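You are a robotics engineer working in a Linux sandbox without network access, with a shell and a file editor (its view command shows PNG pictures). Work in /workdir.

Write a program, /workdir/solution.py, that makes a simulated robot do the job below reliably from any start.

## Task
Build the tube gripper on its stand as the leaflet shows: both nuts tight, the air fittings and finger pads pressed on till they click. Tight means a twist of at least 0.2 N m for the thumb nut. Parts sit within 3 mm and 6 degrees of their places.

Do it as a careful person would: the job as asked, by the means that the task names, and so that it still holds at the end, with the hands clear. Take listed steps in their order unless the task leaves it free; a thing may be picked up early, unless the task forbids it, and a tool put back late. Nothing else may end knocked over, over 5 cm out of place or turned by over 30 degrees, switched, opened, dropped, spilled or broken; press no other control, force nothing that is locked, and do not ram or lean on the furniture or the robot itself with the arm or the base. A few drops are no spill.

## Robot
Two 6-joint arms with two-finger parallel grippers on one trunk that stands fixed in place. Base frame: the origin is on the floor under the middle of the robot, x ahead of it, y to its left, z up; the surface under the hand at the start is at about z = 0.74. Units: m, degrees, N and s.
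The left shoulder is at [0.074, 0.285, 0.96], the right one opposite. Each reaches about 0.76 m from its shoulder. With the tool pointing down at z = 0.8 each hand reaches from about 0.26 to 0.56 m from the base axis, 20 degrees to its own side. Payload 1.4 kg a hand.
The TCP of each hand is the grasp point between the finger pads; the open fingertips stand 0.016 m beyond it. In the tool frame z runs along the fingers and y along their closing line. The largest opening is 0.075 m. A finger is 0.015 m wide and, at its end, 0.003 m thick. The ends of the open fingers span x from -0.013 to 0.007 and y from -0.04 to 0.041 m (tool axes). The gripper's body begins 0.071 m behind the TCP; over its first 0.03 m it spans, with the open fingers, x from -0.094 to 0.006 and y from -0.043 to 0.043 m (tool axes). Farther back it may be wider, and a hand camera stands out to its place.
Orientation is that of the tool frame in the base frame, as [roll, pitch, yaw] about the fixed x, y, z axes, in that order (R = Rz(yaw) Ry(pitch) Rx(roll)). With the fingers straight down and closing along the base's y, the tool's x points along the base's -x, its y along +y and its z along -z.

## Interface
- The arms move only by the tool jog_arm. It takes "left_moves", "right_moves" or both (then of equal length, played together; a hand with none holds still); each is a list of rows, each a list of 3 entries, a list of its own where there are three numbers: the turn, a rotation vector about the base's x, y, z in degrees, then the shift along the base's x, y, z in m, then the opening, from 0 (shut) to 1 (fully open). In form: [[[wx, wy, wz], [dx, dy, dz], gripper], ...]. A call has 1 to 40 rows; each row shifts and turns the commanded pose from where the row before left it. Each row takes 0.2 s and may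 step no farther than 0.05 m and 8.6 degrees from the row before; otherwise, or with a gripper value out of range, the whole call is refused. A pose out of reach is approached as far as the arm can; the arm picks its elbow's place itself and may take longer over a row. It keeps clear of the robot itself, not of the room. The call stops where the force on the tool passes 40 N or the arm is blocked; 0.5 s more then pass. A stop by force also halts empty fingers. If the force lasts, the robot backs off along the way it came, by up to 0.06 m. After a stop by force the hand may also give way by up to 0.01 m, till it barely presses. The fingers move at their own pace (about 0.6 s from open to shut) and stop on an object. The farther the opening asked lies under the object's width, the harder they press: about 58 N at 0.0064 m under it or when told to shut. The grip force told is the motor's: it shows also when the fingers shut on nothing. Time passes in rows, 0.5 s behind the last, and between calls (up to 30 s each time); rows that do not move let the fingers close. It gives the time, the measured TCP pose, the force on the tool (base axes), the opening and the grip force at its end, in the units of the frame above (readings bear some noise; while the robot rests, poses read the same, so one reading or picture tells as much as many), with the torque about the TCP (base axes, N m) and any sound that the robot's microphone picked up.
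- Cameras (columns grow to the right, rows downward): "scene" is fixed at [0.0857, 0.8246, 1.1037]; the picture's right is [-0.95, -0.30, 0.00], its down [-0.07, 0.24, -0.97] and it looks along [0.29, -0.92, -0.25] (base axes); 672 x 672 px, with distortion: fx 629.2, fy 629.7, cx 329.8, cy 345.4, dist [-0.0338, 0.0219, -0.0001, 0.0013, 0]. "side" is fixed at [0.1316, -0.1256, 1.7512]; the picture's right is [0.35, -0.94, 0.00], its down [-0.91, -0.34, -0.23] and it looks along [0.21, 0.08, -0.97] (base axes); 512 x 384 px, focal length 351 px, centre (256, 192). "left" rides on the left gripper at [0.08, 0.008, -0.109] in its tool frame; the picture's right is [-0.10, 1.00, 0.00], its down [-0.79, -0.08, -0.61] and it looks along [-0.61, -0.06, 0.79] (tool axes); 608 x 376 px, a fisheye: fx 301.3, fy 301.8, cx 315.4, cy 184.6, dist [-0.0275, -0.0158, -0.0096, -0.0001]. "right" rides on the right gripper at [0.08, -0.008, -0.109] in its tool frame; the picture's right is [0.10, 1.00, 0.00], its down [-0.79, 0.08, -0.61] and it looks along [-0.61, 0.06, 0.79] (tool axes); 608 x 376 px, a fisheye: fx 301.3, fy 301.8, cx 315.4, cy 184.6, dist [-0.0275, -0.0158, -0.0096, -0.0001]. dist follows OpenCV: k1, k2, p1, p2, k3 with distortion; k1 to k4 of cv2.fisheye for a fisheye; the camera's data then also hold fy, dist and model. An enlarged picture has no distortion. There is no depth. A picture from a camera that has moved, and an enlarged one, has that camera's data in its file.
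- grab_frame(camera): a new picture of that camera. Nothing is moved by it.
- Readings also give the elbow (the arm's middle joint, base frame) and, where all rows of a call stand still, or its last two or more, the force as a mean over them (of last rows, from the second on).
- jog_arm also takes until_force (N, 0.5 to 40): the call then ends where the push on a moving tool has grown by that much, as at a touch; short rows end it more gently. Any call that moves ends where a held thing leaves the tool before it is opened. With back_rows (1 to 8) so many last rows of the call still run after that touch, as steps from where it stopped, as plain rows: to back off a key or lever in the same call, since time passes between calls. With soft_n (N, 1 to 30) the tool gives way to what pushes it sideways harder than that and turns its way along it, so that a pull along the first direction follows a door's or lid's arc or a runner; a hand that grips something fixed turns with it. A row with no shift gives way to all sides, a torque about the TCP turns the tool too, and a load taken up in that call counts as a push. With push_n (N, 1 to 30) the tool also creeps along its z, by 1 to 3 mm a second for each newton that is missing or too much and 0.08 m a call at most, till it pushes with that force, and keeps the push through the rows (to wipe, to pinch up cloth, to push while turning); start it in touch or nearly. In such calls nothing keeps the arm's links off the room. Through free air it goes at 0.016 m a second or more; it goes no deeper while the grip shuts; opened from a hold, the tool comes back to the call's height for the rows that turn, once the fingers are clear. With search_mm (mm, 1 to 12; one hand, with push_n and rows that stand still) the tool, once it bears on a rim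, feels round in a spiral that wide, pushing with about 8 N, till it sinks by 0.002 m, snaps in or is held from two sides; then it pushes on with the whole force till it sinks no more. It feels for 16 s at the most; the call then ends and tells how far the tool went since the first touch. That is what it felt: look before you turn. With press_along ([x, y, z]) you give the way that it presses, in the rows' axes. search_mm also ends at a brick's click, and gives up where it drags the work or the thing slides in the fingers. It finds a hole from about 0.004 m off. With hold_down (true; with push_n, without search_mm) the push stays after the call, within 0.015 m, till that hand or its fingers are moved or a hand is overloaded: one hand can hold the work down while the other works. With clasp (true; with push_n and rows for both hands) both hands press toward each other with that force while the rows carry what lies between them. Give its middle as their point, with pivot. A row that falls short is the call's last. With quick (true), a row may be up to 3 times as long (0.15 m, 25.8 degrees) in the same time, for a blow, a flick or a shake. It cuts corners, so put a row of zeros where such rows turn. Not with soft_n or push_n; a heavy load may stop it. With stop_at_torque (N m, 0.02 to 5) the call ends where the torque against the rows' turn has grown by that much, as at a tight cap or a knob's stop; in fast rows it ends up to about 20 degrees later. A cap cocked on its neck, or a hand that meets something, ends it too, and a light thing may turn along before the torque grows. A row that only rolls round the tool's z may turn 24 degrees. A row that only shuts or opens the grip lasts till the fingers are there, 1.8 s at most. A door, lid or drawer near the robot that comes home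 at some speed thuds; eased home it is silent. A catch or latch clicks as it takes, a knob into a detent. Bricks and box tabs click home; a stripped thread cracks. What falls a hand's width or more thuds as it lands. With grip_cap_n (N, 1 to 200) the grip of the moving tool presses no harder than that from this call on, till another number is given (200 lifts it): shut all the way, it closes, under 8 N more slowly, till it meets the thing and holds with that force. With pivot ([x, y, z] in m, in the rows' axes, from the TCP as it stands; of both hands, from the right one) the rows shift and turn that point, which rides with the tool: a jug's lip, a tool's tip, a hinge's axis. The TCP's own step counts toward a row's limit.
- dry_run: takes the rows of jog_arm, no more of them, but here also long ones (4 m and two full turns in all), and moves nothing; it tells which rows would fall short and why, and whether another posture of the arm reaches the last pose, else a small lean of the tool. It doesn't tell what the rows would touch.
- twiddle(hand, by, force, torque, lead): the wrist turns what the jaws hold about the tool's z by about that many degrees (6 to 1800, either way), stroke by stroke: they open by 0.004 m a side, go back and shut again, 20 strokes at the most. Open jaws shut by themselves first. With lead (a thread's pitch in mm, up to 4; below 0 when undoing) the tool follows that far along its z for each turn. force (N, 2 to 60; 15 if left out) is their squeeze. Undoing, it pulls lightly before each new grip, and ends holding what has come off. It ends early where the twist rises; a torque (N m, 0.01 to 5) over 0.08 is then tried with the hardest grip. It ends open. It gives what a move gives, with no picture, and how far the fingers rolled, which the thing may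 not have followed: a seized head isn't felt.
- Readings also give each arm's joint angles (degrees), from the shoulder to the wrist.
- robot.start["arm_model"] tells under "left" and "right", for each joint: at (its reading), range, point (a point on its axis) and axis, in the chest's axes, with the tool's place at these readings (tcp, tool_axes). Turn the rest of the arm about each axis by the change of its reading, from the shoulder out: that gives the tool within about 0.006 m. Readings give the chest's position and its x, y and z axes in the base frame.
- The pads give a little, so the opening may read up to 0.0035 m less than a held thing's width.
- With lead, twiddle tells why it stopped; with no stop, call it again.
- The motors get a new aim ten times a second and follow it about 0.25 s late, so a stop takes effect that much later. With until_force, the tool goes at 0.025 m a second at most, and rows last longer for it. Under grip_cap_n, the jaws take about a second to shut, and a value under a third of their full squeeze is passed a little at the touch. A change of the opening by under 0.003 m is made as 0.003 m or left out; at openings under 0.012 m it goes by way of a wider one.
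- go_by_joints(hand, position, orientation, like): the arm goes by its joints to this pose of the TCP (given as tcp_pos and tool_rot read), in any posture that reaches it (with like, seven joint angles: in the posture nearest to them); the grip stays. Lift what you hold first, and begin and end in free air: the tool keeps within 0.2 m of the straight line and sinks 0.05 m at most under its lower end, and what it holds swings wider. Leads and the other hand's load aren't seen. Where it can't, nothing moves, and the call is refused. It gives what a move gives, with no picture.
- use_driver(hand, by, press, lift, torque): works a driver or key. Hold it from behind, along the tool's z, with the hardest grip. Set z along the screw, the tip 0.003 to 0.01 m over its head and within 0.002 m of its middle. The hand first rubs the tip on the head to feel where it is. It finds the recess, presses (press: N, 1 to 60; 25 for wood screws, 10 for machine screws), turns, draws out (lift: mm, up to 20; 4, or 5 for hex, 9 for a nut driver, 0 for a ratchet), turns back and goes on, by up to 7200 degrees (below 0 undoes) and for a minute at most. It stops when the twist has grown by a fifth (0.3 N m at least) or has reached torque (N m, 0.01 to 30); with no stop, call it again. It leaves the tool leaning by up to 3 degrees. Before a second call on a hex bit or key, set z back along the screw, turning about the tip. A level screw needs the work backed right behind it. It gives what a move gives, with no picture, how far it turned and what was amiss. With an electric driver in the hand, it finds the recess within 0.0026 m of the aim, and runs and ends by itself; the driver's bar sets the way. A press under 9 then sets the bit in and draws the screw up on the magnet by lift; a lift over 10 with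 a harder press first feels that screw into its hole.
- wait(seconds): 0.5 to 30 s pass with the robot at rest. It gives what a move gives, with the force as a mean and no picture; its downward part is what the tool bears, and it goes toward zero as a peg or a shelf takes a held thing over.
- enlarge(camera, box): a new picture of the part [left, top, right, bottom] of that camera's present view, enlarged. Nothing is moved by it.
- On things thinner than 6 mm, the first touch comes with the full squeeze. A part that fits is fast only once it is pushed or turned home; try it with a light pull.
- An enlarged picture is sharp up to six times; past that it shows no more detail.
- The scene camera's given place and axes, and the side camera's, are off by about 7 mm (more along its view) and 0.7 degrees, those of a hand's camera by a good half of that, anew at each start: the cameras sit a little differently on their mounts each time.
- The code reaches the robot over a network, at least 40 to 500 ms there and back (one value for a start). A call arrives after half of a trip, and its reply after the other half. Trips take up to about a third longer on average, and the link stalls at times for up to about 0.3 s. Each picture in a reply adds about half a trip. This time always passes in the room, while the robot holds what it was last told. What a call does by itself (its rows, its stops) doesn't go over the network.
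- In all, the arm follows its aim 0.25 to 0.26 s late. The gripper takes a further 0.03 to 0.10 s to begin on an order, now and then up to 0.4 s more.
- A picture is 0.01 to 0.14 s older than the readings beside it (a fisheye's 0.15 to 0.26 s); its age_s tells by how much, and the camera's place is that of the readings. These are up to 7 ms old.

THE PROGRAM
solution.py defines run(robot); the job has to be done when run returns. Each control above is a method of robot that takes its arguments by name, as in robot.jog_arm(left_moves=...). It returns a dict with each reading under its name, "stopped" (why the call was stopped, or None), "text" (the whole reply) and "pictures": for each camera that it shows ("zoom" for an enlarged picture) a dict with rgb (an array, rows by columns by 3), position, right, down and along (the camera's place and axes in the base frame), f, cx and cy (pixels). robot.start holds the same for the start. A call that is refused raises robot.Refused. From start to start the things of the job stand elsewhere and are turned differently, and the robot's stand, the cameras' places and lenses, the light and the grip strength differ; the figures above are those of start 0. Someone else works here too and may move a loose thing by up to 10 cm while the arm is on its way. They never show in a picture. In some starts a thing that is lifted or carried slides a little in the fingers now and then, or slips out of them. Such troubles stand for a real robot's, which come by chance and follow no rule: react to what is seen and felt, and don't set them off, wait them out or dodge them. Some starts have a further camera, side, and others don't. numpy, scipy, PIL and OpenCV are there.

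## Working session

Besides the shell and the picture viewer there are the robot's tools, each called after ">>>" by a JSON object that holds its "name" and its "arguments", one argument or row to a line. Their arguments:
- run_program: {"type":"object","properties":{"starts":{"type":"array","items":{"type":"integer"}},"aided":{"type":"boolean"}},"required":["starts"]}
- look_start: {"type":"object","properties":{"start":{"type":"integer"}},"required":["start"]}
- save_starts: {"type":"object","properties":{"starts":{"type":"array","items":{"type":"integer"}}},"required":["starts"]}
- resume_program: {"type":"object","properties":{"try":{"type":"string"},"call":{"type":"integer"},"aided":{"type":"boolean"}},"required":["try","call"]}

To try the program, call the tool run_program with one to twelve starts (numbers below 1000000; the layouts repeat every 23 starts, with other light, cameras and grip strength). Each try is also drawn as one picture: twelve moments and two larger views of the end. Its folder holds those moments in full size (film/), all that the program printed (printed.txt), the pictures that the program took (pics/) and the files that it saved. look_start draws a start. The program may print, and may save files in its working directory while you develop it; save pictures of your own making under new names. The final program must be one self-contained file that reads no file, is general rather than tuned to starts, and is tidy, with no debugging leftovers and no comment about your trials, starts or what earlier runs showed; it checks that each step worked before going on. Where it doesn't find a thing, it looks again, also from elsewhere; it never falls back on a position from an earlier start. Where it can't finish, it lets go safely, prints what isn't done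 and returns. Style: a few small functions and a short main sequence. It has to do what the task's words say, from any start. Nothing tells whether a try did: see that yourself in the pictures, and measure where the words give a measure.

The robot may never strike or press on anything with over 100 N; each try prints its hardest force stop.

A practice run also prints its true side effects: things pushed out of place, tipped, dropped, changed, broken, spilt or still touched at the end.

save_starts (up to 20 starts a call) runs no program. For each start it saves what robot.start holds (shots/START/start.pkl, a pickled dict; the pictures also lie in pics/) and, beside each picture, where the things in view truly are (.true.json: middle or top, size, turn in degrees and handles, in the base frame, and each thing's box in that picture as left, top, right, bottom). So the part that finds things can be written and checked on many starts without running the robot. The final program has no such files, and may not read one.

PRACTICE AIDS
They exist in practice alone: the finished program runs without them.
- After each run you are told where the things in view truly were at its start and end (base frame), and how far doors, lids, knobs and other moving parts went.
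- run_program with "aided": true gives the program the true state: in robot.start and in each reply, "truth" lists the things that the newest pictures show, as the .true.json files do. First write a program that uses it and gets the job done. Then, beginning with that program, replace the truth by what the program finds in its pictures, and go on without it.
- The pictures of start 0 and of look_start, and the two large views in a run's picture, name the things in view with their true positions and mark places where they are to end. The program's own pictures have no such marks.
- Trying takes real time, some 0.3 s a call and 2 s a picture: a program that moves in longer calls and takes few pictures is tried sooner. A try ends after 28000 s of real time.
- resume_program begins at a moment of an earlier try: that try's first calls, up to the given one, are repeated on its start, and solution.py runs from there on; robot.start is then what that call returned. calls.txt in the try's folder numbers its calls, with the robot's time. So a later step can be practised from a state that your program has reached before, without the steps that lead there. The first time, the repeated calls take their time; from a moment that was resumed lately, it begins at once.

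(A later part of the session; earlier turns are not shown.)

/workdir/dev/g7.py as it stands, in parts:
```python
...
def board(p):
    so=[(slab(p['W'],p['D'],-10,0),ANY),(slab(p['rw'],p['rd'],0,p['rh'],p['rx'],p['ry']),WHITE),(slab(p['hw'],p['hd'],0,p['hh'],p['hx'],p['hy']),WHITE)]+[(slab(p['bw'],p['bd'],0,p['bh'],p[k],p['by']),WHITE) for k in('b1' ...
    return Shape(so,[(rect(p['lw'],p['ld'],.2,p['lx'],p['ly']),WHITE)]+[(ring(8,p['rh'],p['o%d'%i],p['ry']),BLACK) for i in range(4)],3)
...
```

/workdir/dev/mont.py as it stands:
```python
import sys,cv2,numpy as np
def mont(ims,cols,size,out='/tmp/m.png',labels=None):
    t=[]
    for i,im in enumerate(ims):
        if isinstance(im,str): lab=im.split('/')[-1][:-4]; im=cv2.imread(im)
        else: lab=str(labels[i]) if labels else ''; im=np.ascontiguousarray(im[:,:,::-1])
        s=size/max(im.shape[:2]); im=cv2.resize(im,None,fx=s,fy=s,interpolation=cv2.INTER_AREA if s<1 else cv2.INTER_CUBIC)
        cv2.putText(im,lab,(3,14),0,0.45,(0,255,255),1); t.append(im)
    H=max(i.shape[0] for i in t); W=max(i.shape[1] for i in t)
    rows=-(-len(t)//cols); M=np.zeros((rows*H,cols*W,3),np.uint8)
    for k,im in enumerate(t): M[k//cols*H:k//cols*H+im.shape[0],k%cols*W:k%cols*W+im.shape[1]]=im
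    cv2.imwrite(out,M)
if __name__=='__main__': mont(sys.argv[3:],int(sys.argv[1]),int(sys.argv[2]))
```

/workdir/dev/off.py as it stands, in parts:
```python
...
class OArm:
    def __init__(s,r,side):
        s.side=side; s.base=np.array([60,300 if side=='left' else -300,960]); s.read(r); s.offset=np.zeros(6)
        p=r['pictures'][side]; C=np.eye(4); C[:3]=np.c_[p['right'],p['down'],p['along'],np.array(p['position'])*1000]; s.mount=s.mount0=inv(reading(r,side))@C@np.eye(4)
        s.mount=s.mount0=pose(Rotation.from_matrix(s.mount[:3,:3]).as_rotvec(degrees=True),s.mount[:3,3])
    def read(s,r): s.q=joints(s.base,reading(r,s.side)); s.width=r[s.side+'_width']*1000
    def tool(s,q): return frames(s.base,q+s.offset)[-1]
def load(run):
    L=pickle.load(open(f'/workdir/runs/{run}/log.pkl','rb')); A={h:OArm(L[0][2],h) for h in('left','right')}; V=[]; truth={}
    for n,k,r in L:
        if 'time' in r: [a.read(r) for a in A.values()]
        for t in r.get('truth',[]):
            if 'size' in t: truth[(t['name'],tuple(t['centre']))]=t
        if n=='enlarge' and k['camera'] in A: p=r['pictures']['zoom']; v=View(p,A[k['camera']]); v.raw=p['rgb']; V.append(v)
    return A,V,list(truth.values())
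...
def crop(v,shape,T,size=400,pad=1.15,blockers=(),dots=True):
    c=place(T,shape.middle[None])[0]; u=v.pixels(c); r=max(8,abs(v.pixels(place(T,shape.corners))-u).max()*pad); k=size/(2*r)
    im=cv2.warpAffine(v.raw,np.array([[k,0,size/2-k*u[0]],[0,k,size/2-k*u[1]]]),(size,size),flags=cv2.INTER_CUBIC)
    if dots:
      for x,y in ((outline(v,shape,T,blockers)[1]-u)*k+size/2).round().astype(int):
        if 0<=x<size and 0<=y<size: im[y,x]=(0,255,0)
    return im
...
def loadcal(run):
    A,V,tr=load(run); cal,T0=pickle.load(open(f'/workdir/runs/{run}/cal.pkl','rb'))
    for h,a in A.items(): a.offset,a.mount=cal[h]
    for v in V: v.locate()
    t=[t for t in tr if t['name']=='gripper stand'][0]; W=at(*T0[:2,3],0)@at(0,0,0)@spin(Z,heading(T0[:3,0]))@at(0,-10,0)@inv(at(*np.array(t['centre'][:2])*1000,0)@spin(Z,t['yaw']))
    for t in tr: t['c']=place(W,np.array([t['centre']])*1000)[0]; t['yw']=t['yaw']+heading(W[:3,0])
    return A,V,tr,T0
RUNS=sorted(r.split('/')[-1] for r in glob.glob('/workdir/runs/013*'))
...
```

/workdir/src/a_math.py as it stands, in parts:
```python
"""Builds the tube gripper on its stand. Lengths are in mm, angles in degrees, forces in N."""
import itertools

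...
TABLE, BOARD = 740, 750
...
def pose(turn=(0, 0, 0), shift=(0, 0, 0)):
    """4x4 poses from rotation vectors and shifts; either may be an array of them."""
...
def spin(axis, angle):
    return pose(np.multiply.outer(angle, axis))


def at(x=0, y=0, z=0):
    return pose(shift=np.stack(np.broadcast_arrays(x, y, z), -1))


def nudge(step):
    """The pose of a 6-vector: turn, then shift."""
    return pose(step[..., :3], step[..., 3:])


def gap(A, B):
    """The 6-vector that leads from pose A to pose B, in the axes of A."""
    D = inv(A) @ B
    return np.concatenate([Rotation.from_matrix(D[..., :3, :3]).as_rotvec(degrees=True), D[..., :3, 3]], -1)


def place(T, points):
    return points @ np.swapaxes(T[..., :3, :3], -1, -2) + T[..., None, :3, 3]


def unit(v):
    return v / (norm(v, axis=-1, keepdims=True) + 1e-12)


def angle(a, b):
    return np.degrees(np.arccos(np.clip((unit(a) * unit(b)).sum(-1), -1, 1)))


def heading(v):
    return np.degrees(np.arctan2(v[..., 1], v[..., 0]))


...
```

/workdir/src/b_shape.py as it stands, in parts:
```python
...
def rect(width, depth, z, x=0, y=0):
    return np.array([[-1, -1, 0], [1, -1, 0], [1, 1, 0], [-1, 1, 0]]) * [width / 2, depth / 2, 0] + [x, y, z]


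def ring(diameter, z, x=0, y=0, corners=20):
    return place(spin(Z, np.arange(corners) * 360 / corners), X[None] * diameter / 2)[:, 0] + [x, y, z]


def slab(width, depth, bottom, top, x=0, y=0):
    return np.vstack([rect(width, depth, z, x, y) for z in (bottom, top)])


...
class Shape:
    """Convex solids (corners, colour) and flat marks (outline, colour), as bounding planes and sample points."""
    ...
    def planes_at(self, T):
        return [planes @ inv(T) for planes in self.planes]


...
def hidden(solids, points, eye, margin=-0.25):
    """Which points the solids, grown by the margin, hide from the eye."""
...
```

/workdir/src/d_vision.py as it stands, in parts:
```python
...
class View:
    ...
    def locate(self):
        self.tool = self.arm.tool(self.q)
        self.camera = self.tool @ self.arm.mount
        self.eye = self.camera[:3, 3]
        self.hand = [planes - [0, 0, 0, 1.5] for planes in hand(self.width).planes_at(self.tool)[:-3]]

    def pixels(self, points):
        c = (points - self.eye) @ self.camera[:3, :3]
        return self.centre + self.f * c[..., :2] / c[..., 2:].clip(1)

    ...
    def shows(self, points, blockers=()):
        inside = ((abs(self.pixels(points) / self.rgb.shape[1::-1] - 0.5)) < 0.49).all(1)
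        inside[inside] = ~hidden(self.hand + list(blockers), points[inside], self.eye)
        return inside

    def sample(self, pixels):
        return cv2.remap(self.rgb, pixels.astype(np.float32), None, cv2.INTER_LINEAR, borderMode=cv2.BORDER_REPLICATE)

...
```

View /tmp/m.png

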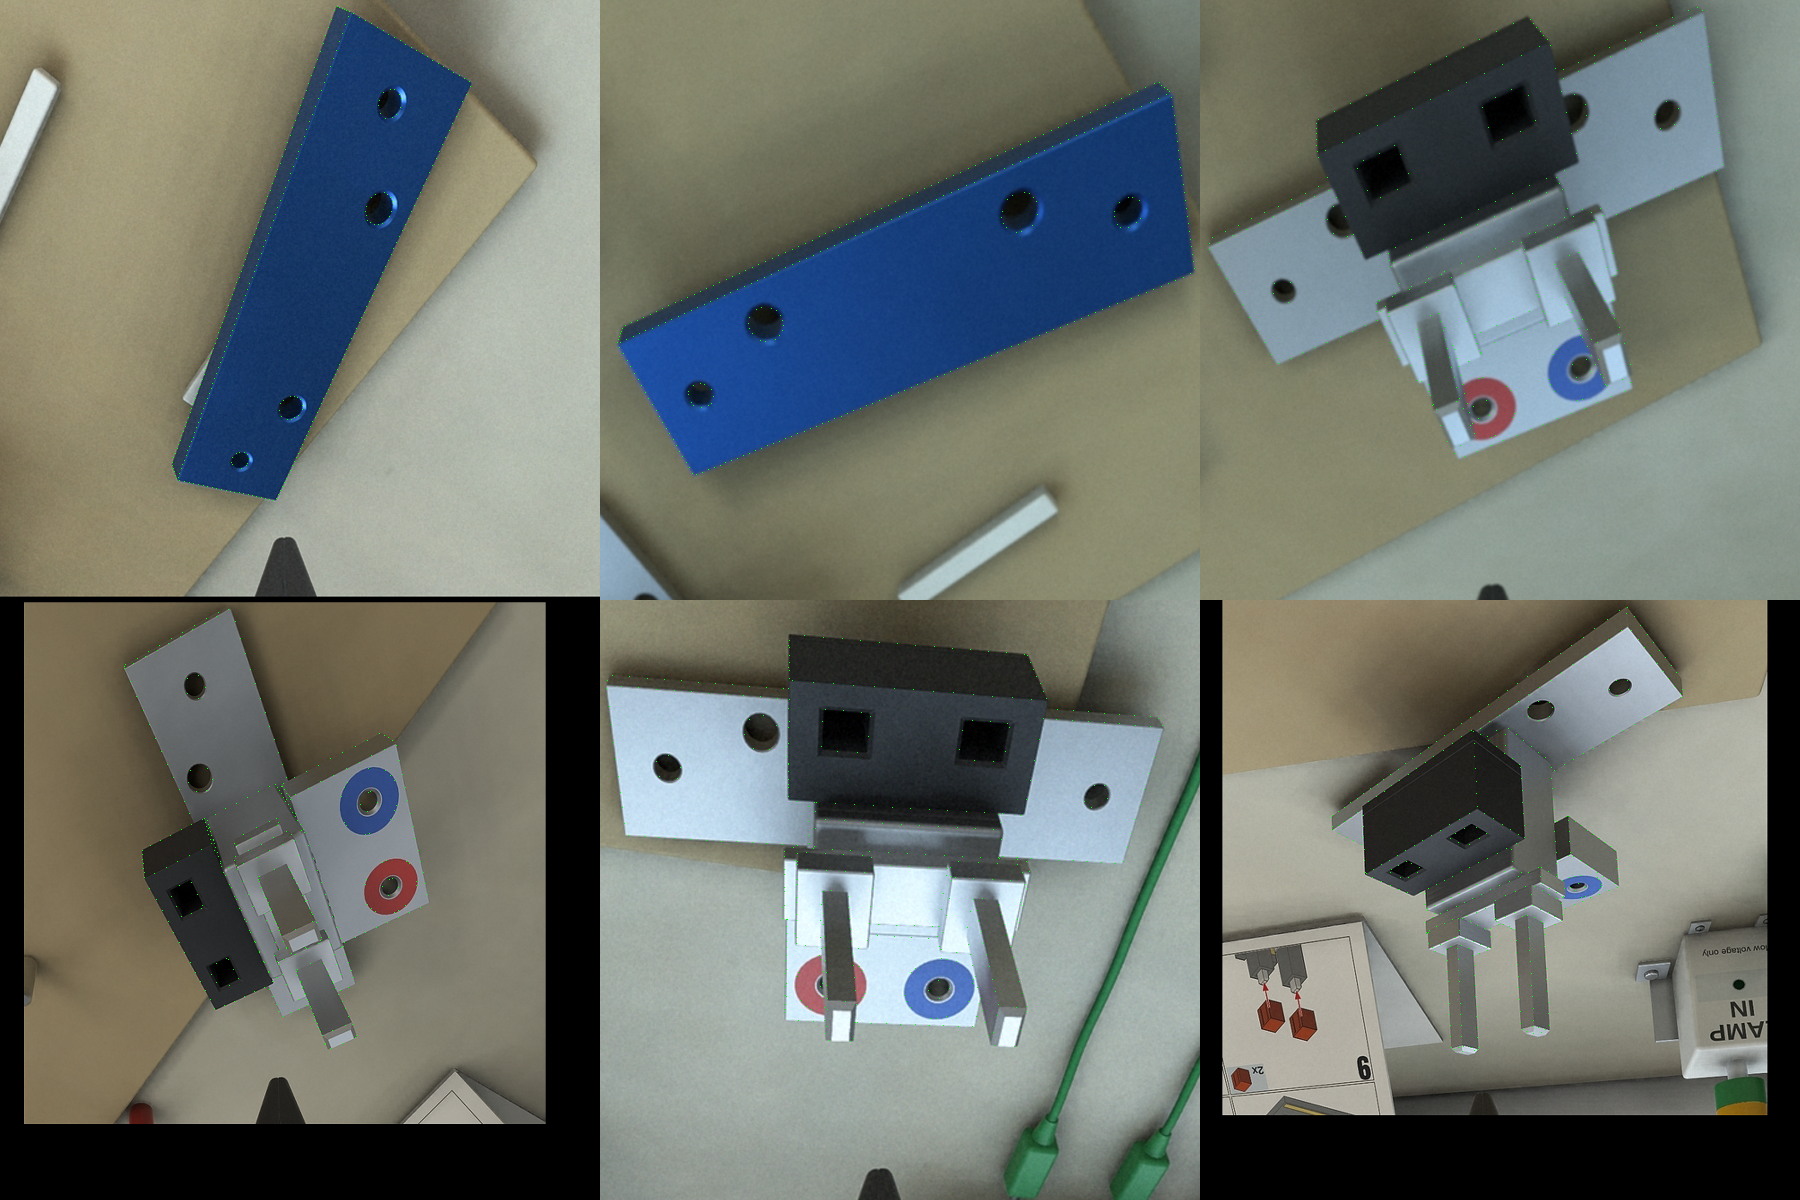

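```bash
cd /workdir/src; cat > c_parts.py <<'E'
# ---------------------------------------------------------------- the kit and the hand

ANY, GREY, BLACK, YELLOW, GOLD, ORANGE, RED, BLUE = range(8)
BOTH = (-1, 1)


def finger_pieces(width, sections):
    """Both fingers as convex pieces; a section gives z, the back edge, the inner face's relief and the thickness."""
    cuts = [[(x, width / 2 + relief + y, z) for x in (back, 6) for y in (0, thick)]
            for z, back, relief, thick in sections]
    return [(np.array(a + b) * [1, side, 1], BLACK) for a, b in zip(cuts, cuts[1:]) for side in BOTH]


FINGER = ((16, -6.7, 0, 2.85), (-10.65, -29, 0.65, 6.9), (-30, -47.3, 2.1, 13.5), (-56, -90, 3, 22), (-74, -94, 3, 22))


@functools.cache
def hand(width):
    """The gripper in the tool frame: fingers, rail, motor, and last the camera's stalk and the camera."""
    body = (slab(104, 88, -92, -70, -42), rod(62, -200, -92, -44, 0, 8), slab(90, 24, -135, -119, 32),
            place(at(80, 0, -109) @ spin(Y, -37.6), slab(28, 44, -28, 0)))
    return Shape(finger_pieces(width, FINGER) + [(piece, BLACK) for piece in body], step=5)


def fingertips(width):
    shape = Shape(finger_pieces(width, FINGER[:3]), step=0.8)
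    shape.edges = shape.edges[(abs(shape.edges[:, 5]) > 0.3) | (shape.edges[:, 2] > 15.9)]
    return shape


def fitting(colour):
    stem = np.vstack([ring(3.6, 0), rod(5.9, 1.8, 12)])
    return Shape([(stem, GOLD), (rod(14, 12, 18), GOLD), (rod(13.3, 18, 37.7), colour)], [(ring(5.5, 37.7), ANY)], 0.8)


def body():
    solids = [(slab(152, 40, 0, 6.8), GREY), (slab(45.2, 29.6, 6.8, 62), GREY), (slab(59.6, 15.5, 62, 68), GREY),
              (slab(57.8, 26, 26, 54, 0, 28), BLACK), (slab(58, 38, 32, 48, 0, -34), GREY)]
    marks = []
    for side, colour in zip(BOTH, (RED, BLUE)):
        solids += [(slab(17.6, 19.6, 68, 76, 18 * side), GREY), (slab(6, 10, 76, 119, 18 * side), GREY)]
        marks += [(ring(7.1, 6.8, 62 * side), ANY), (ring(9.3, 6.8, 36 * side, 11), ANY),
                  (rect(10.8, 8.6, 54, 16 * side, 31.2), BLACK), (ring(20.8, 48, 16 * side, -40), colour),
                  (ring(6.3, 48, 16 * side, -40), ANY)]
    return Shape(solids, marks, 2)


def pad():
    ribs = [place(at(8 * side, y, 10) @ spin(Y, 90 * side), rect(16, 1.7, 0)) for side in BOTH for y in (-5, 5)]
    return Shape([(slab(16, 20, 0, 10), ORANGE), (slab(15.8, 19.8, 10, 19.8), ORANGE)],
                 [(outline, ORANGE) for outline in ribs + [rect(8.5, 12.6, 0)[::-1]]], 0.8)


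# Each part's origin is the middle of its underside as it is fitted; the stand's lies on its block between the studs.
SHAPES = {
    "stand": Shape([(slab(188.9, 118.9, -27.6, -11.9, 0, -10.2), BLACK), (slab(152, 48, -11.9, 0), GREY)]
                   + [(rod(5.8, 0, 33.5, 62 * side, 0, 16), ANY) for side in BOTH],
                   [(rect(180.4, 14.3, -11.7, 0, -59.1), YELLOW)]
                   + [(ring(8.6, 0, 36 * side, 10.8), BLACK) for side in BOTH], 2.5),
    "dowel": Shape([(np.vstack([rod(8, 1.6, 30.4), rod(5.7, 0, 32)]), ANY)], step=0.8),
    "spacer": Shape([(slab(152, 44, 0.3, 12), BLUE)],
                    [(ring(size, z, x * side, y)[::way], ANY) for side in BOTH for z, way in ((12, 1), (0.3, -1))
                     for size, x, y in ((7.3, 62, 0), (9.5, 36, 11))], 2),
    "body": body(),
    "nut": Shape([(rod(15, 0, 4.3), GOLD), (rod(25.5, 4.3, 16, corners=32), GOLD)],
                 [(ring(7.3, 16), ANY), (ring(7.3, 0)[::-1], ANY)], 0.8),
    "sensor": Shape([(slab(10, 8, 0, 36.8), YELLOW), (slab(9.85, 7.8, 36.8, 44), BLACK)], step=0.8),
    "red fitting": fitting(RED),
    "blue fitting": fitting(BLUE),
    "finger": Shape([(slab(16, 19.9, 0, 34), BLACK)],
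                    [(rect(6.4, 10.4, 34), BLACK), (rect(6.4, 10.4, 0)[::-1], BLACK)], 0.8),
    "pad": pad(),
    "board": Shape([(slab(600, 320, -10, 0), ANY), (slab(165, 24, 0, 12.5, 202.5, 100), GREY),
                    (slab(80, 24, 0, 15, 157.5, 35), GREY)] + [(slab(8, 60, 0, 10, x, -55), GREY) for x in (-250, -160)],
                   [(ring(size, 12.5, x, 100), BLACK) for x, size in ((135, 9), (180, 7), (225, 9), (270, 7))], 4),
    "box": Shape([(slab(110, 120, 0, 74), ANY)], step=4),
}


E
sed -i 's/^import itertools/import functools\nimport itertools/' a_math.py; sed -i 's/hand(self.width).planes_at(self.tool)\[:-3\]/hand(round(self.width)).planes_at(self.tool)[:-3]/' d_vision.py
cd ../dev; cat > g8.py <<'E'
from off import *
NAME={'gripper stand':'stand','dowel pin':'dowel','spacer plate':'spacer','gripper body':'body','thumb nut':'nut','jaw sensor':'sensor','red air fitting':'red fitting','blue air fitting':'blue fitting','gripper finger':'finger','finger pad':'pad'}
def faces(v,m,T):
    P,N,c=place(T,m.faces[:,:3]),m.faces[:,3:6]@T[:3,:3].T,m.faces[:,6]; k=(unit(v.eye-P)*N).sum(1)>.25; P,c=P[k],c[k]; k=v.shows(P,m.planes_at(T)); return P[k],c[k]
if __name__=='__main__':
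  O=pickle.load(open('g5.pkl','rb')); S={}
  for run in RUNS:
    A,V,tr,T0=loadcal(run); wb={}
    ringp=place(T0,np.array([[np.cos(a)*135,np.sin(a)*100-10,-31] for a in np.arange(0,6.3,.05)]))
    for h in A:
        c=np.vstack([v.sample(v.pixels(ringp[v.shows(ringp)])[None])[0] for v in V if v.arm.side==h and v.shows(ringp).sum()>20]); c=c[c[:,0]/c[:,2]>np.percentile(c[:,0]/c[:,2],40)]; wb[h]=np.median(c,0)
    print(run,wb['left'],wb['right'])
    items=[(NAME[t['name']],T) for o in O.values() for r,t,T,s in o if r==run and s>.5]+[('stand',T0)]
    for t in tr:
        if t['name'] in('spacer plate','gripper body') and t['tilt']<3: m=SHAPES[NAME[t['name']]]; items.append((NAME[t['name']],at(*t['c'])@spin(Z,t['yw'])@at(*-m.middle)))
    b=[t for t in tr if 'board' in t['name']]
    for v in V:
        def add(k,P):
            if len(P)>5: c=np.log((v.sample(v.pixels(P)[None])[0]+8)/(wb[v.arm.side]+8)); S.setdefault(k,[]).append(np.median(np.c_[c[:,0]-c[:,1],c[:,2]-c[:,1],c.mean(1)],0))
        for k,T in items:
            P,c=faces(v,SHAPES[k],T)
            for col in set(c): add((k,int(col)),P[c==col])
        if b:
            B=at(*b[0]['c'][:2],750)@spin(Z,b[0]['yw'])
            for nm,pts in(('board',[rect(30,30,0,x,y) for x in(-250,-100,60,250) for y in(-120,120)]),('table',[rect(20,20,-10,x,y) for x,y in((-340,0),(-340,-100),(340,-100),(0,-185),(0,200),(200,200))]),('white',[rect(20,10,12.5,x,100) for x in(157,202,247)])):
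                for p in pts: P=place(B,np.vstack([p,p*.99])); add((nm,0),P[v.shows(P)])
  for k in sorted(S): a=np.array(S[k]); print(k,len(a),*[np.percentile(a[:,i],[3,50,97]) for i in range(3)])
E
time python g8.py
```

```text
013_start10 [125.94 126.6  101.45] [133.67 117.1   87.02]
013_start13 [133.21 120.42  94.18] [146.19 128.86  98.28]
013_start15 [122.25 112.98  87.26] [124.99 110.37  81.08]
013_start16 [157.13 144.59 109.61] [159.02 146.67 106.53]
013_start18 [107.93  99.46  76.35] [114.68 106.38  82.77]
013_start2 [141.1  138.72 113.84] [148.25 140.89 114.28]
013_start7 [130.71 116.57  87.78] [126.17 112.53  82.43]
('blue fitting', 0) 7 [-0.56 -0.45 -0.08] [0.12 0.77 0.84] [-0.54 -0.12  0.09]
('blue fitting', 4) 56 [-0.09  0.03  0.07] [-0.24 -0.12  0.15] [-0.49 -0.19  0.2 ]
('blue fitting', 7) 57 [-0.56 -0.4  -0.05] [0.07 0.73 0.84] [-0.47 -0.21  0.21]
('board', 0) 414 [-0.41 -0.01  0.02] [-0.02  0.02  0.43] [-0.63 -0.01  0.32]
('body', 0) 61 [-0.15 -0.12 -0.03] [0.06 0.26 0.3 ] [-1.15 -0.35  0.36]
('body', 1) 72 [-0.16 -0.13 -0.06] [0.13 0.27 0.31] [-0.41 -0.11  0.33]
('body', 2) 54 [-0.16 -0.11 -0.05] [0.13 0.23 0.29] [-1.33 -1.08 -0.11]
('body', 6) 33 [-0.1   0.22  0.71] [0.23 0.26 0.32] [-0.35 -0.13  0.43]
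('body', 7) 36 [-0.45 -0.31 -0.11] [0.24 0.62 0.78] [-0.31 -0.09  0.7 ]
('dowel', 0) 94 [-0.09 -0.02  0.03] [-0.03  0.02  0.16] [-0.44 -0.23  0.08]
('finger', 2) 120 [-0.14 -0.07  0.  ] [0.03 0.17 0.28] [-1.4  -1.03 -0.62]
('nut', 0) 122 [-0.02  0.13  0.28] [-0.98 -0.64 -0.28] [-1.59 -0.52  0.34]
('nut', 4) 146 [-0.01  0.1   0.18] [-0.77 -0.65 -0.16] [-0.79 -0.24  0.16]
('pad', 5) 136 [0.56 0.64 0.66] [-0.41 -0.35 -0.26] [-1.   -0.4  -0.03]
('red fitting', 0) 6 [0.6  0.76 0.82] [0.01 0.03 0.08] [-1.32 -0.94 -0.65]
('red fitting', 4) 44 [-0.11  0.04  0.12] [-0.26 -0.11  0.16] [-0.55 -0.26  0.32]
('red fitting', 6) 44 [-0.09  0.64  0.84] [-0.03  0.13  0.17] [-0.74 -0.35  0.34]
('sensor', 2) 148 [-0.13 -0.09  0.01] [-0.1   0.19  0.27] [-1.02 -0.7  -0.15]
('sensor', 3) 166 [-0.1   0.05  0.12] [-0.69 -0.26  0.2 ] [-0.52 -0.23  0.32]
('spacer', 0) 20 [-0.8  -0.34 -0.01] [0.04 0.5  0.83] [-1.99 -1.56 -0.4 ]
('spacer', 7) 21 [-0.85 -0.81 -0.53] [0.64 0.83 0.85] [-0.66 -0.49 -0.26]
('stand', 0) 107 [-0.13 -0.11 -0.06] [0.2  0.24 0.27] [-0.06  0.28  0.45]
('stand', 1) 117 [-0.17 -0.14 -0.09] [0.23 0.27 0.31] [-0.59  0.36  0.65]
('stand', 2) 138 [-0.18 -0.15 -0.06] [0.13 0.28 0.3 ] [-0.72 -0.42 -0.22]
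('stand', 3) 119 [0.02 0.07 0.08] [-0.95 -0.77 -0.34] [-0.16 -0.02  0.14]
('table', 0) 245 [-0.15 -0.08 -0.03] [0.11 0.14 0.29] [-0.46  0.2   0.43]
('white', 0) 137 [-0.13 -0.11 -0.08] [0.19 0.21 0.22] [0.36 0.48 0.6 ]
real	0m5.494s
user	0m7.958s
sys	0m0.465s
```

```bash
cd /workdir/src; cat > d_vision.py <<'E'
# ---------------------------------------------------------------- seeing

def ramp(value, zero, one):
    return np.clip((value - zero) / (one - zero), 0, 1)


def tones(rgb, board):
    """Redness, blueness and lightness, as logarithms relative to the colour of the board."""
    r, g, b = np.moveaxis(np.log((rgb + 8) / (board + 8)), -1, 0)
    return r - g, b - g, (r + g + b) / 3


def colours(rgb, board):
    """How well pixels agree with each of the kit's colours."""
    red, blue, light = tones(rgb, board)
    plain = ramp(abs(red + 0.1), 0.3, 0.2) * ramp(abs(blue - 0.15), 0.35, 0.25)
    brass = ramp(blue, -0.1, -0.35) * ramp(red, 0.45, 0.3)
    return np.array([0 * red, plain * ramp(blue, 0.05, 0.18), plain * ramp(light, -0.2, -0.6), brass, brass,
                     ramp(red, 0.3, 0.45) * ramp(blue, -0.08, -0.2), ramp(red, 0.2, 0.4) * ramp(blue, -0.18, -0.06),
                     ramp(blue, 0.38, 0.55)])


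class View:
    """An enlarged picture of a hand camera, with the arm's state when it was taken."""

    def __init__(self, picture, arm):
        self.rgb = cv2.GaussianBlur(picture["rgb"].astype(np.float32), (0, 0), 0.9)
        self.f, self.centre = picture["f"], np.array([picture["cx"], picture["cy"]]) - 0.5
        self.arm, self.q, self.width = arm, arm.q.copy(), arm.width
        self.locate()

    def locate(self):
        self.tool = self.arm.tool(self.q)
        self.camera = self.tool @ self.arm.mount
        self.eye, self.layers = self.camera[:3, 3], {}
        self.hand = [planes - [0, 0, 0, 1.2] for planes in hand(round(self.width)).planes_at(self.tool)[:-3]]

    def pixels(self, points):
        c = (points - self.eye) @ self.camera[:3, :3]
        return self.centre + self.f * c[..., :2] / c[..., 2:].clip(1)

    def points(self, pixels, z):
        """Where the rays of pixels meet the height z."""
        rays = np.c_[pixels - self.centre, np.full(len(pixels), self.f)] @ self.camera[:3, :3].T
        return self.eye + rays * ((z - self.eye[2]) / rays[:, 2].clip(max=-1))[:, None]

    def zoom(self, point):
        """Pixels to a millimetre at that point."""
        return self.f / max(20, (point - self.eye) @ self.camera[:3, 2])

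    def shows(self, points, blockers=()):
        inside = (abs(self.pixels(points) / self.rgb.shape[1::-1] - 0.5) < 0.49).all(1)
        inside[inside] = ~hidden(self.hand + list(blockers), points[inside], self.eye)
        return inside

    def sample(self, pixels):
        return cv2.remap(self.rgb, pixels.astype(np.float32), None, cv2.INTER_LINEAR, borderMode=cv2.BORDER_REPLICATE)

    def maps(self, scale):
        """The shrunken picture as maps from 0 to 255: one for each colour, then edges of eight directions."""
        if scale not in self.layers:
            small = cv2.resize(self.rgb, None, fx=1 / scale, fy=1 / scale, interpolation=cv2.INTER_AREA)
            level = 8 * (small.mean(2, keepdims=True) + 30)
            gx, gy = cv2.Sobel(small, -1, 1, 0) / level, cv2.Sobel(small, -1, 0, 1) / level
            cos, sin = (gx * gx - gy * gy).sum(2), 2 * (gx * gy).sum(2)
            strength, turn = 1 - 1 / (1 + np.hypot(cos, sin) / 0.02 ** 2), np.arctan2(sin, cos)
            edges = [cv2.GaussianBlur(strength * np.cos(turn - k * np.pi / 4).clip(0) ** 2, (0, 0), 0.7)
                     for k in range(8)]
            stack = np.uint8(255 * np.concatenate([colours(small, self.arm.board_colour), edges]))
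            self.layers[scale] = np.pad(stack, ((0, 0), (40, 40), (40, 40)))
        return self.layers[scale]


def outline(view, shape, T, blockers, most=500):
    """The edge points that the view shows: in the shape's frame, as pixels, with their normals and lengths there."""
    points, along, first, second = np.hsplit(shape.edges, 4)
    sight = place(inv(T), view.eye[None]) - points
    a, b = (sight * first).sum(1) > 0, (sight * second).sum(1) > 0
    rounded = abs((first * second).sum(1) - 0.95) < 0.0495
    keep = np.flatnonzero(np.where(rounded, a ^ b, a | b))
    skip = 1 + len(keep) // most
    keep = keep[::skip][view.shows(place(T, points[keep[::skip]]), shape.planes_at(T) + list(blockers))]
    pixels = view.pixels(place(T, points[keep]))
    tangent = view.pixels(place(T, points[keep] + along[keep])) - pixels
    return points[keep], pixels, unit(tangent[:, ::-1] * [-1, 1]), norm(tangent, axis=1) * shape.step * skip


def patches(view, shape, T, blockers, most=120):
    """Pixels at which the view should show the shape's coloured faces, and those colours."""
    points, normals, colour = place(T, shape.faces[:, :3]), shape.faces[:, 3:6] @ T[:3, :3].T, shape.faces[:, 6]
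    area = np.cumsum((unit(view.eye - points) * normals).sum(1).clip(0) * (colour != ANY))
    keep = np.searchsorted(area, np.linspace(0, area[-1], most + 2)[1:-1] if area[-1] else [])
    keep = keep[view.shows(points[keep], shape.planes_at(T) + list(blockers))]
    return view.pixels(points[keep]), colour[keep].astype(int)


def slide(view, shape, T, reach, blockers=(), grain=1.0):
    """Shifts a pose across the view, by up to reach, to where edges and colours match best. Gives match and pose."""
    _, pixels, normals, lengths = outline(view, shape, T, blockers, 200)
    if len(pixels) < 12:
        return 0, T
    zoom = view.zoom(place(T, shape.middle[None])[0])
    scale = int(2 ** np.clip(max(round(np.log2(zoom * grain)), np.ceil(np.log2(zoom * reach / 38))), 0, 4))
    r = min(39, int(reach * zoom / scale) + 1)
    windows = np.lib.stride_tricks.sliding_window_view(view.maps(scale), (2 * r + 1,) * 2, (1, 2))

    def match(pixels, layers, weights):
        u, v = ((pixels + 0.5) // scale).astype(int).T + 40 - r
        return np.tensordot(np.float32(weights / (255 * weights.sum() + 1e-9)), windows[layers, v, u], 1)

    spots, colour = patches(view, shape, T, blockers, 60)
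    total = match(pixels, 8 + np.round(heading(normals) / 22.5).astype(int) % 8, lengths)
    total += 0.5 * match(spots, colour, np.ones(len(spots)))
    _, best, _, spot = cv2.minMaxLoc(total)
    return best, at(*view.camera[:3, :2] @ (np.array(spot) - r) * scale / zoom) @ T


def seek_edges(view, pixels, normals, reach):
    """For each pixel, the offset to the likeliest edge along its normal and how clear that edge is."""
    steps = np.arange(-reach - 2, reach + 3)
    line = pixels[:, None] + steps[:, None] * normals[:, None]
    profile = sum(view.sample(line + side * normals[:, None, ::-1] * [-1, 1]) for side in (-1.5, 0, 1.5)) / 3
    slope = norm(profile[:, 2:] - profile[:, :-2], axis=2) / 2
    contrast = slope[:, 1:-1] / (profile[:, 2:-2].mean(2) + 30)
    peaks = (slope[:, 1:-1] >= slope[:, 2:]) & (slope[:, 1:-1] >= slope[:, :-2])
    merit = peaks * (contrast.clip(max=0.06) + 0.1 * contrast) * np.exp(-(steps[2:-2] / reach) ** 2)
    i, j = np.arange(len(pixels)), merit.argmax(1)
    a, b, c = slope[i, j], slope[i, j + 1], slope[i, j + 2]
    offset = steps[j + 2] + np.clip((a - c) / (2 * (a - 2 * b + c) - 1e-9), -0.5, 0.5)
    return offset, peaks[i, j] * ramp(contrast[i, j], 0.008, 0.03)


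Fit = collections.namedtuple("Fit", "merit support colour T cov")


def refine(view, shape, T, prior, cov, blockers=(), reaches=(8, 5, 3, 2)):
    """Fits a shape's pose to the edges in a view, from T, given a prior pose and its covariance."""
    trust = inv(cov)
    for reach in reaches:
        points, pixels, normals, lengths = outline(view, shape, T, blockers)
        if len(points) < 12:
            return Fit(-1e9, 0, 0, prior, cov)
        offset, clear = seek_edges(view, pixels, normals, reach)
        relative = inv(view.camera) @ T
        c = place(relative, points)
        push = view.f / c[:, 2:] * np.c_[normals, -(normals * c[:, :2]).sum(1) / c[:, 2]] @ relative[:3, :3]
        J, step, pull = np.c_[np.radians(np.cross(points, push)), push], np.zeros(6), trust @ gap(T, prior)
        share = lengths * min(1 / 8, 80 / lengths.sum())
        for _ in range(6):
            weight = share * clear / (1 + ((offset - J @ step) / (0.25 * reach + 0.3)) ** 2)
            total = J.T * weight @ J + trust
            step = solve(total, J.T * weight @ offset + pull)
        T = T @ nudge(step)
    zoom = view.zoom(place(T, shape.middle[None])[0])
    support = np.average(clear * np.exp(-((offset - J @ step) / max(1, 0.3 * zoom)) ** 2), weights=lengths)
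    spots, colour = patches(view, shape, T, blockers)
    agreement = 1
    if len(spots):
        agreement = colours(view.sample(spots[None])[0], view.arm.board_colour)[colour, np.arange(len(spots))].mean()
    return Fit((support + 0.5 * agreement - 0.7) * lengths.sum() / zoom, support, agreement, T, inv(total))


def spread(turn, shift):
    """The covariance of a pose that is known to within a turn and a shift."""
    return np.diag(np.r_[turn * np.ones(3), shift * np.ones(3)] ** 2)


E
sed -i 's/^import functools/import collections\nimport functools/' a_math.py
cat > e_find.py <<'E'
# ---------------------------------------------------------------- finding things

Kind = collections.namedtuple("Kind", "count colour size support rests")
UPRIGHT = (0, 0, 0)
FITTING_RESTS = (((0, 90, 0), 360), ((0, 105, 0), 360), ((0, 180, 0), 1), (UPRIGHT, 1))

# How many there are, the colour that gives one away and the size of that patch, the edge support that a true
# match reaches, and the ways it may rest: a tilt, and the range of headings that look different.
KINDS = {
    "stand": Kind(1, YELLOW, 50, 0.5, ((UPRIGHT, 360),)),
    "spacer": Kind(1, BLUE, 70, 0.55, ((UPRIGHT, 360),)),
    "body": Kind(1, ANY, 70, 0.5, ((UPRIGHT, 360), ((44, 0, 0), 360), ((-51, 0, 0), 360))),
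    "red fitting": Kind(1, RED, 13, 0.4, FITTING_RESTS),
    "blue fitting": Kind(1, BLUE, 13, 0.4, FITTING_RESTS),
    "pad": Kind(2, ORANGE, 18, 0.4, ((UPRIGHT, 180), ((0, 180, 0), 180), ((0, 90, 0), 360), ((90, 0, 0), 360))),
    "sensor": Kind(2, YELLOW, 8, 0.45, ((UPRIGHT, 180), ((0, 90, 0), 360), ((90, 0, 0), 360))),
    "nut": Kind(2, GOLD, 20, 0.4, ((UPRIGHT, 1), ((0, 180, 0), 1), *(((0, t, 0), 360) for t in (25, 50, 70, 90)))),
    "finger": Kind(2, BLACK, 18, 0.55, ((UPRIGHT, 180), ((0, 90, 0), 180), ((90, 0, 0), 180))),
    "dowel": Kind(2, ANY, 8, 0.5, ((UPRIGHT, 1), ((0, 90, 0), 180))),
}


class Thing:
    def __init__(self, kind, T, cov=spread(5, 5)):
        self.kind, self.shape, self.T, self.cov = kind, SHAPES[kind], T, cov

    def middle(self):
        return place(self.T, self.shape.middle[None])[0]

    def planes(self):
        return self.shape.planes_at(self.T)


def planes_of(things):
    return [planes for thing in things for planes in thing.planes()]


def blockers_of(view, things, point, radius):
    """The solids of those things that may stand between the view and a ball round the point."""
    near = []
    for thing in things:
        way, offset = unit(view.eye - point), thing.middle() - point
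        if norm(offset - way * max(0, offset @ way)) < radius + thing.shape.radius:
            near.append(thing)
    return planes_of(near)


@functools.cache
def rests(kind):
    """The turns in which a thing may lie, each lifted so that it touches z = 0, with its middle on the z axis."""
    shape, step = SHAPES[kind], 8 if SHAPES[kind].radius > 50 else 15
    turns = np.vstack([spin(Z, np.arange(0, span, step)) @ pose(tilt) for tilt, span in KINDS[kind].rests])
    turns = turns @ at(*-shape.middle)
    return at(z=-place(turns, shape.corners)[..., 2].min(1)) @ turns


def free_pixels(view, things):
    """The half-size picture's pixels that neither the hand nor known things, nor the board's rim, account for."""
    mask = np.ones(np.array(view.rgb.shape[:2]) // 2, np.uint8)
    pieces = [place(view.tool, corners) for corners, _ in hand(round(view.width)).solids[:-3]]
    for thing in things:
        solids = [place(thing.T, corners) for corners, _ in thing.shape.solids]
        pieces += solids[1:] if thing.kind == "board" else solids
    for corners in pieces:
        if ((corners - view.eye) @ view.camera[:3, 2] > 5).all():
            cv2.fillConvexPoly(mask, cv2.convexHull(np.int32(view.pixels(corners) / 2)), 0)
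    return cv2.erode(mask, np.ones((5, 5), np.uint8))


def seeds(view, kind, things):
    """Pixels near which something unaccounted for might be of this kind, each with its strength."""
    maps = view.maps(2)[:, 40:-40, 40:-40] / np.float32(255)
    colour, size = KINDS[kind][1:3]
    edges = maps[8:] * free_pixels(view, things)
    size *= view.zoom(view.points(np.array([view.rgb.shape[1::-1]]) / 2, BOARD)[0]) / 2
    if colour == ANY:
        blurred = np.array([cv2.GaussianBlur(layer, (0, 0), size / 2) for layer in edges])
        cue = 6 * np.sqrt(blurred[:4] * blurred[4:]).max(0)
    else:
        cue = cv2.GaussianBlur(maps[colour] * free_pixels(view, things), (0, 0), size / 2.5)
    peaks = (cue == cv2.dilate(cue, np.ones((int(size) | 1,) * 2, np.uint8))) & (cue > 0.13)
    return [(cue[v, u], np.array([u, v]) * 2 + 0.5) for v, u in np.argwhere(peaks)]


def identify(view, kind, pixel, floor, blockers):
    """The fits of a kind, in the ways it may rest on the floor, that best explain the view round a pixel."""
    shape, (colour, size) = SHAPES[kind], KINDS[kind][1:3]
    telling = shape.faces[(shape.faces[:, 6] == colour) | (colour == ANY), :3].mean(0)
    guesses = []
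    for rest in rests(kind):
        anchor = place(rest, telling[None])[0]
        T = at(*view.points(pixel[None], floor + anchor[2])[0] - anchor) @ rest
        guesses.append(slide(view, shape, T, 0.5 * size + 6, blockers, min(2.5, 0.4 + shape.radius / 40)))
    guesses.sort(key=lambda guess: -guess[0])
    fits = [refine(view, shape, T, T, spread(6, 5), blockers) for match, T in guesses[:6] if match > 0.8 * guesses[0][0]]
    return sorted(fits, key=lambda fit: -fit.merit)


def plausible(kind, fit):
    return fit.support > KINDS[kind].support and fit.colour > 0.35


def find_board(views):
    """The board's pose, from where the views show its colour rather than the table's, and then from its edges."""
    grid = np.stack(np.meshgrid(np.arange(4, 600, 6.0), np.arange(4, 600, 6.0)), -1).reshape(-1, 2)
    points = np.vstack([view.points(grid, BOARD) for view in views])
    red, blue, light = np.hstack([tones(view.sample(grid[None])[0], view.arm.board_colour) for view in views])
    vote = ((abs(blue) < 0.06) * 1.0 - (abs(blue - 0.15) < 0.06)) * (abs(red + 0.04) < 0.09) * (light > -0.5)
    best, bins = (-np.inf, None), [np.arange(-1000, 1000, 5)] * 2
    for yaw in np.arange(-105, -75):
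        x, y, _ = place(spin(Z, -yaw), points).T
        cells = np.histogram2d(x, y, bins, weights=vote)[0] / (np.histogram2d(x, y, bins)[0] + 0.1)
        _, score, _, (j, i) = cv2.minMaxLoc(cv2.blur(cells, (65, 121)))
        best = max(best, (score, spin(Z, yaw) @ at(5 * i - 997.5, 5 * j - 997.5, BOARD)), key=lambda pair: pair[0])
    return Thing("board", best[1], spread([0.1, 0.1, 1.5], [6, 6, 0.5]))


E
cat > ../dev/f1.py <<'E'
from off import *
from g8 import NAME
exec(compile(open('/workdir/src/e_find.py').read(),'e_find','exec'))
def floor(board,p): l=place(inv(board.T),p[None])[0]; return BOARD if abs(l[0])<300 and abs(l[1])<160 else TABLE
def inzone(board,p): l=place(inv(board.T),p[None])[0]; return abs(l[0])<400 and -215<l[1]<270
ims=[];lab=[]
for run in (sys.argv[1:] or RUNS+['012_start3','012_start17','012_start1','012_start14']):
    A,V,tr,T0=loadcal(run); t0=time.time(); stand=Thing('stand',T0)
    ringp=place(T0,ring(1,-31,corners=90)*[270,200,1]-[0,10,0])
    for h,a in A.items():
        c=np.vstack([v.sample(v.pixels(ringp[v.shows(ringp)])[None])[0] for v in V if v.arm.side==h and v.shows(ringp).sum()>20]); a.board_colour=np.median(c[c[:,0]/c[:,2]>np.percentile(c[:,0]/c[:,2],40)],0)
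    V=[v for v in V if v.f<600]; board=find_board(V)
    for reaches in((12,8,5),(5,3,2)):
      for v in V:
        f=refine(v,board.shape,board.T,board.T,board.cov+spread([.01,.01,.1],[.7,.7,.1]),stand.planes(),reaches)
        if f.support>.4: board.T,board.cov=f.T,f.cov
    s=[t['c'] for t in tr if 'sensor' in t['name']]; print(run,len(V),'sensors in board',np.sort(place(inv(board.T),np.array(s))[:,:2],0).ravel()); things=[board,stand]; out=''
    for kind in list(KINDS)[1:]:
        t1=time.time(); C=sorted([(s,i,u) for i,v in enumerate(V) for s,u in seeds(v,kind,things) if inzone(board,v.points(u[None],BOARD+10)[0])],key=lambda c:-c[0]); found=[]; n=0
        for s,i,u in C[:{'dowel':60,'body':8}.get(kind,10)]:
            v=V[i]; p=v.points(u[None],BOARD+10)[0]
            if any(f.support>KINDS[kind].support+.15 and f.colour>.6 and hidden([pl-[0,0,0,3] for pl in SHAPES[kind].planes_at(f.T)],v.points(u[None],700),v.eye)[0] for f,_ in found): continue
            n+=1; F=identify(v,kind,u,floor(board,p),blockers_of(v,things,p,40))
            if F and plausible(kind,F[0]): found.append((F[0],v))
        found.sort(key=lambda f:-f[0].merit); got=[]
        for f,v in found:
            t=Thing(kind,f.T,f.cov)
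            if all(norm(t.middle()-g.middle())>max(14,t.shape.radius) for g,_,_ in got): got.append((t,f,v))
        things+=[g[0] for g in got[:KINDS[kind].count]]; out+=f' | {kind[:6]} {n}'
        for k,(t,f,v) in enumerate(got[:KINDS[kind].count+1]):
            e,tt=min([(norm(t.middle()-x['c']),x) for x in tr if NAME.get(x['name'])==kind],key=lambda a:a[0]); dt=angle(t.T[:3,2],Z)-tt['tilt']; bad=(e>9 or abs(dt)>12 and not(kind in('finger','dowel') and abs(dt)>168))
            out+=f" {'X' if bad else ''}{'(' if k>=KINDS[kind].count else ''}{f.support:.2f}"
            if bad and k<KINDS[kind].count: ims.append(crop(v,t.shape,t.T,200,1.5)); lab.append(f'{run[-3:]} {kind} {e:.0f} {dt:.0f}')
        if len(got)<KINDS[kind].count: out+=' MISSING'
    print(out,round(time.time()-t0))
if ims: mont(ims,8,200,labels=lab)
E
cd ../dev; sed -i "s/s.offset=np.zeros(6)$/s.offset=np.zeros(6); s.board_colour=np.array([130,120,92.])/" off.py; rm -f /tmp/m.png; time OMP_NUM_THREADS=1 python f1.py
```

```text
013_start10 8 sensors in board [133.54  33.51 178.55  34.16]
 | spacer 4 X0.58 | body 8 0.73 | red fi 1 0.71 | blue f 7 0.66 X(0.86 | pad 3 X0.78 X0.56 | sensor 10 X0.53 X0.56 X(0.46 | nut 5 0.84 0.73 X(0.64 | finger 8 0.86 0.86 X(0.57 | dowel 49 X0.67 X0.75 X(0.71 11
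013_start13 8 sensors in board [129.82  32.17 174.82  33.15]
 | spacer 1 0.95 | body 5 0.80 | red fi 1 0.80 | blue f 4 X0.67 X(0.73 | pad 2 X0.72 X0.56 | sensor 10 X0.52 X0.58 | nut 3 0.90 X0.79 | finger 7 0.81 0.91 | dowel 55 X0.74 X0.65 (0.77 10
013_start15 8 sensors in board [134.26  33.57 179.26  33.73]
 | spacer 4 0.77 | body 6 0.77 X(0.52 | red fi 6 0.64 X(0.52 | blue f 2 0.73 X(0.42 | pad 2 X0.74 X0.67 | sensor 10 X0.48 X0.49 X(0.53 | nut 7 0.82 0.65 X(0.71 | finger 4 0.83 X0.55 (0.97 | dowel 54 X0.69 X0.73 X(0.60 13
013_start16 8 sensors in board [135.15  33.6  180.2   33.95]
 | spacer 1 0.91 | body 5 0.76 | red fi 1 0.77 | blue f 4 0.87 | pad 2 0.81 X0.66 | sensor 10 X0.48 X0.48 | nut 4 0.95 X0.68 X(0.79 | finger 9 0.85 0.72 | dowel 52 X0.70 X0.74 (0.78 9
013_start18 8 sensors in board [134.95  33.92 179.96  34.47]
 | spacer 4 0.86 | body 6 0.72 | red fi 1 0.87 | blue f 1 0.91 | pad 3 0.75 0.66 | sensor 8 X0.49 X0.63 X(0.51 | nut 5 X0.83 0.78 X(0.63 | finger 9 0.84 0.86 | dowel 54 X0.70 X0.69 (0.67 12
013_start2 8 sensors in board [135.35  36.55 180.36  37.04]
 | spacer 1 0.89 | body 8 0.82 | red fi 1 0.71 | blue f 4 0.73 | pad 3 X0.69 0.60 | sensor 10 X0.47 X0.48 | nut 6 X0.90 0.83 X(0.72 | finger 10 X0.58 X0.56 X(0.56 | dowel 60 X0.70 X0.68 X(0.75 13
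013_start7 8 sensors in board [134.87  34.13 179.88  34.72]
 | spacer 4 0.92 | body 5 0.78 | red fi 4 X0.73 X(0.70 | blue f 2 0.65 X(0.96 | pad 4 0.61 X0.76 | sensor 10 X0.58 X0.58 X(0.64 | nut 2 0.77 X0.58 | finger 6 X0.61 X0.78 X(0.94 | dowel 56 X0.64 X0.66 X(0.64 11
012_start3 8 sensors in board [139.76  38.69 184.8   38.93]
 | spacer 3 0.85 | body 5 0.70 X(0.55 | red fi 7 X0.73 X(0.55 | blue f 8 X0.81 X(0.46 | pad 4 X0.74 0.53 X(0.53 | sensor 6 X0.60 X0.53 X(0.63 | nut 9 0.79 X0.68 X(0.71 | finger 6 X0.84 0.71 | dowel 49 X0.75 X0.72 X(0.71 12
012_start17 8 sensors in board [132.94  36.55 177.98  37.16]
 | spacer 4 X0.60 | body 6 0.75 | red fi 1 0.75 | blue f 8 0.78 X(0.65 | pad 4 0.74 X0.72 | sensor 10 X0.66 X0.54 X(0.51 | nut 5 0.84 0.84 X(0.66 | finger 10 MISSING | dowel 52 X0.67 X0.67 X(0.63 10
012_start1 8 sensors in board [134.01  38.82 179.01  38.93]
 | spacer 2 0.93 | body 8 MISSING | red fi 2 0.69 X(0.46 | blue f 4 0.74 X(0.48 | pad 4 0.85 0.59 | sensor 10 X0.49 X0.53 X(0.47 | nut 4 0.82 0.81 X(0.67 | finger 6 0.82 X0.78 X(0.66 | dowel 54 X0.68 X0.67 X(0.66 12
012_start14 8 sensors in board [135.47  33.79 180.48  33.85]
 | spacer 2 X0.84 | body 8 X0.52 | red fi 3 X0.71 (0.75 | blue f 6 0.83 X(0.44 | pad 3 0.66 0.60 X(0.64 | sensor 10 X0.62 X0.62 X(0.52 | nut 10 X0.81 0.78 (0.73 | finger 9 0.82 X0.82 (0.82 | dowel 54 X0.83 X0.67 X(0.66 13
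real	2m9.783s
user	2m8.545s
sys	0m0.892s
```

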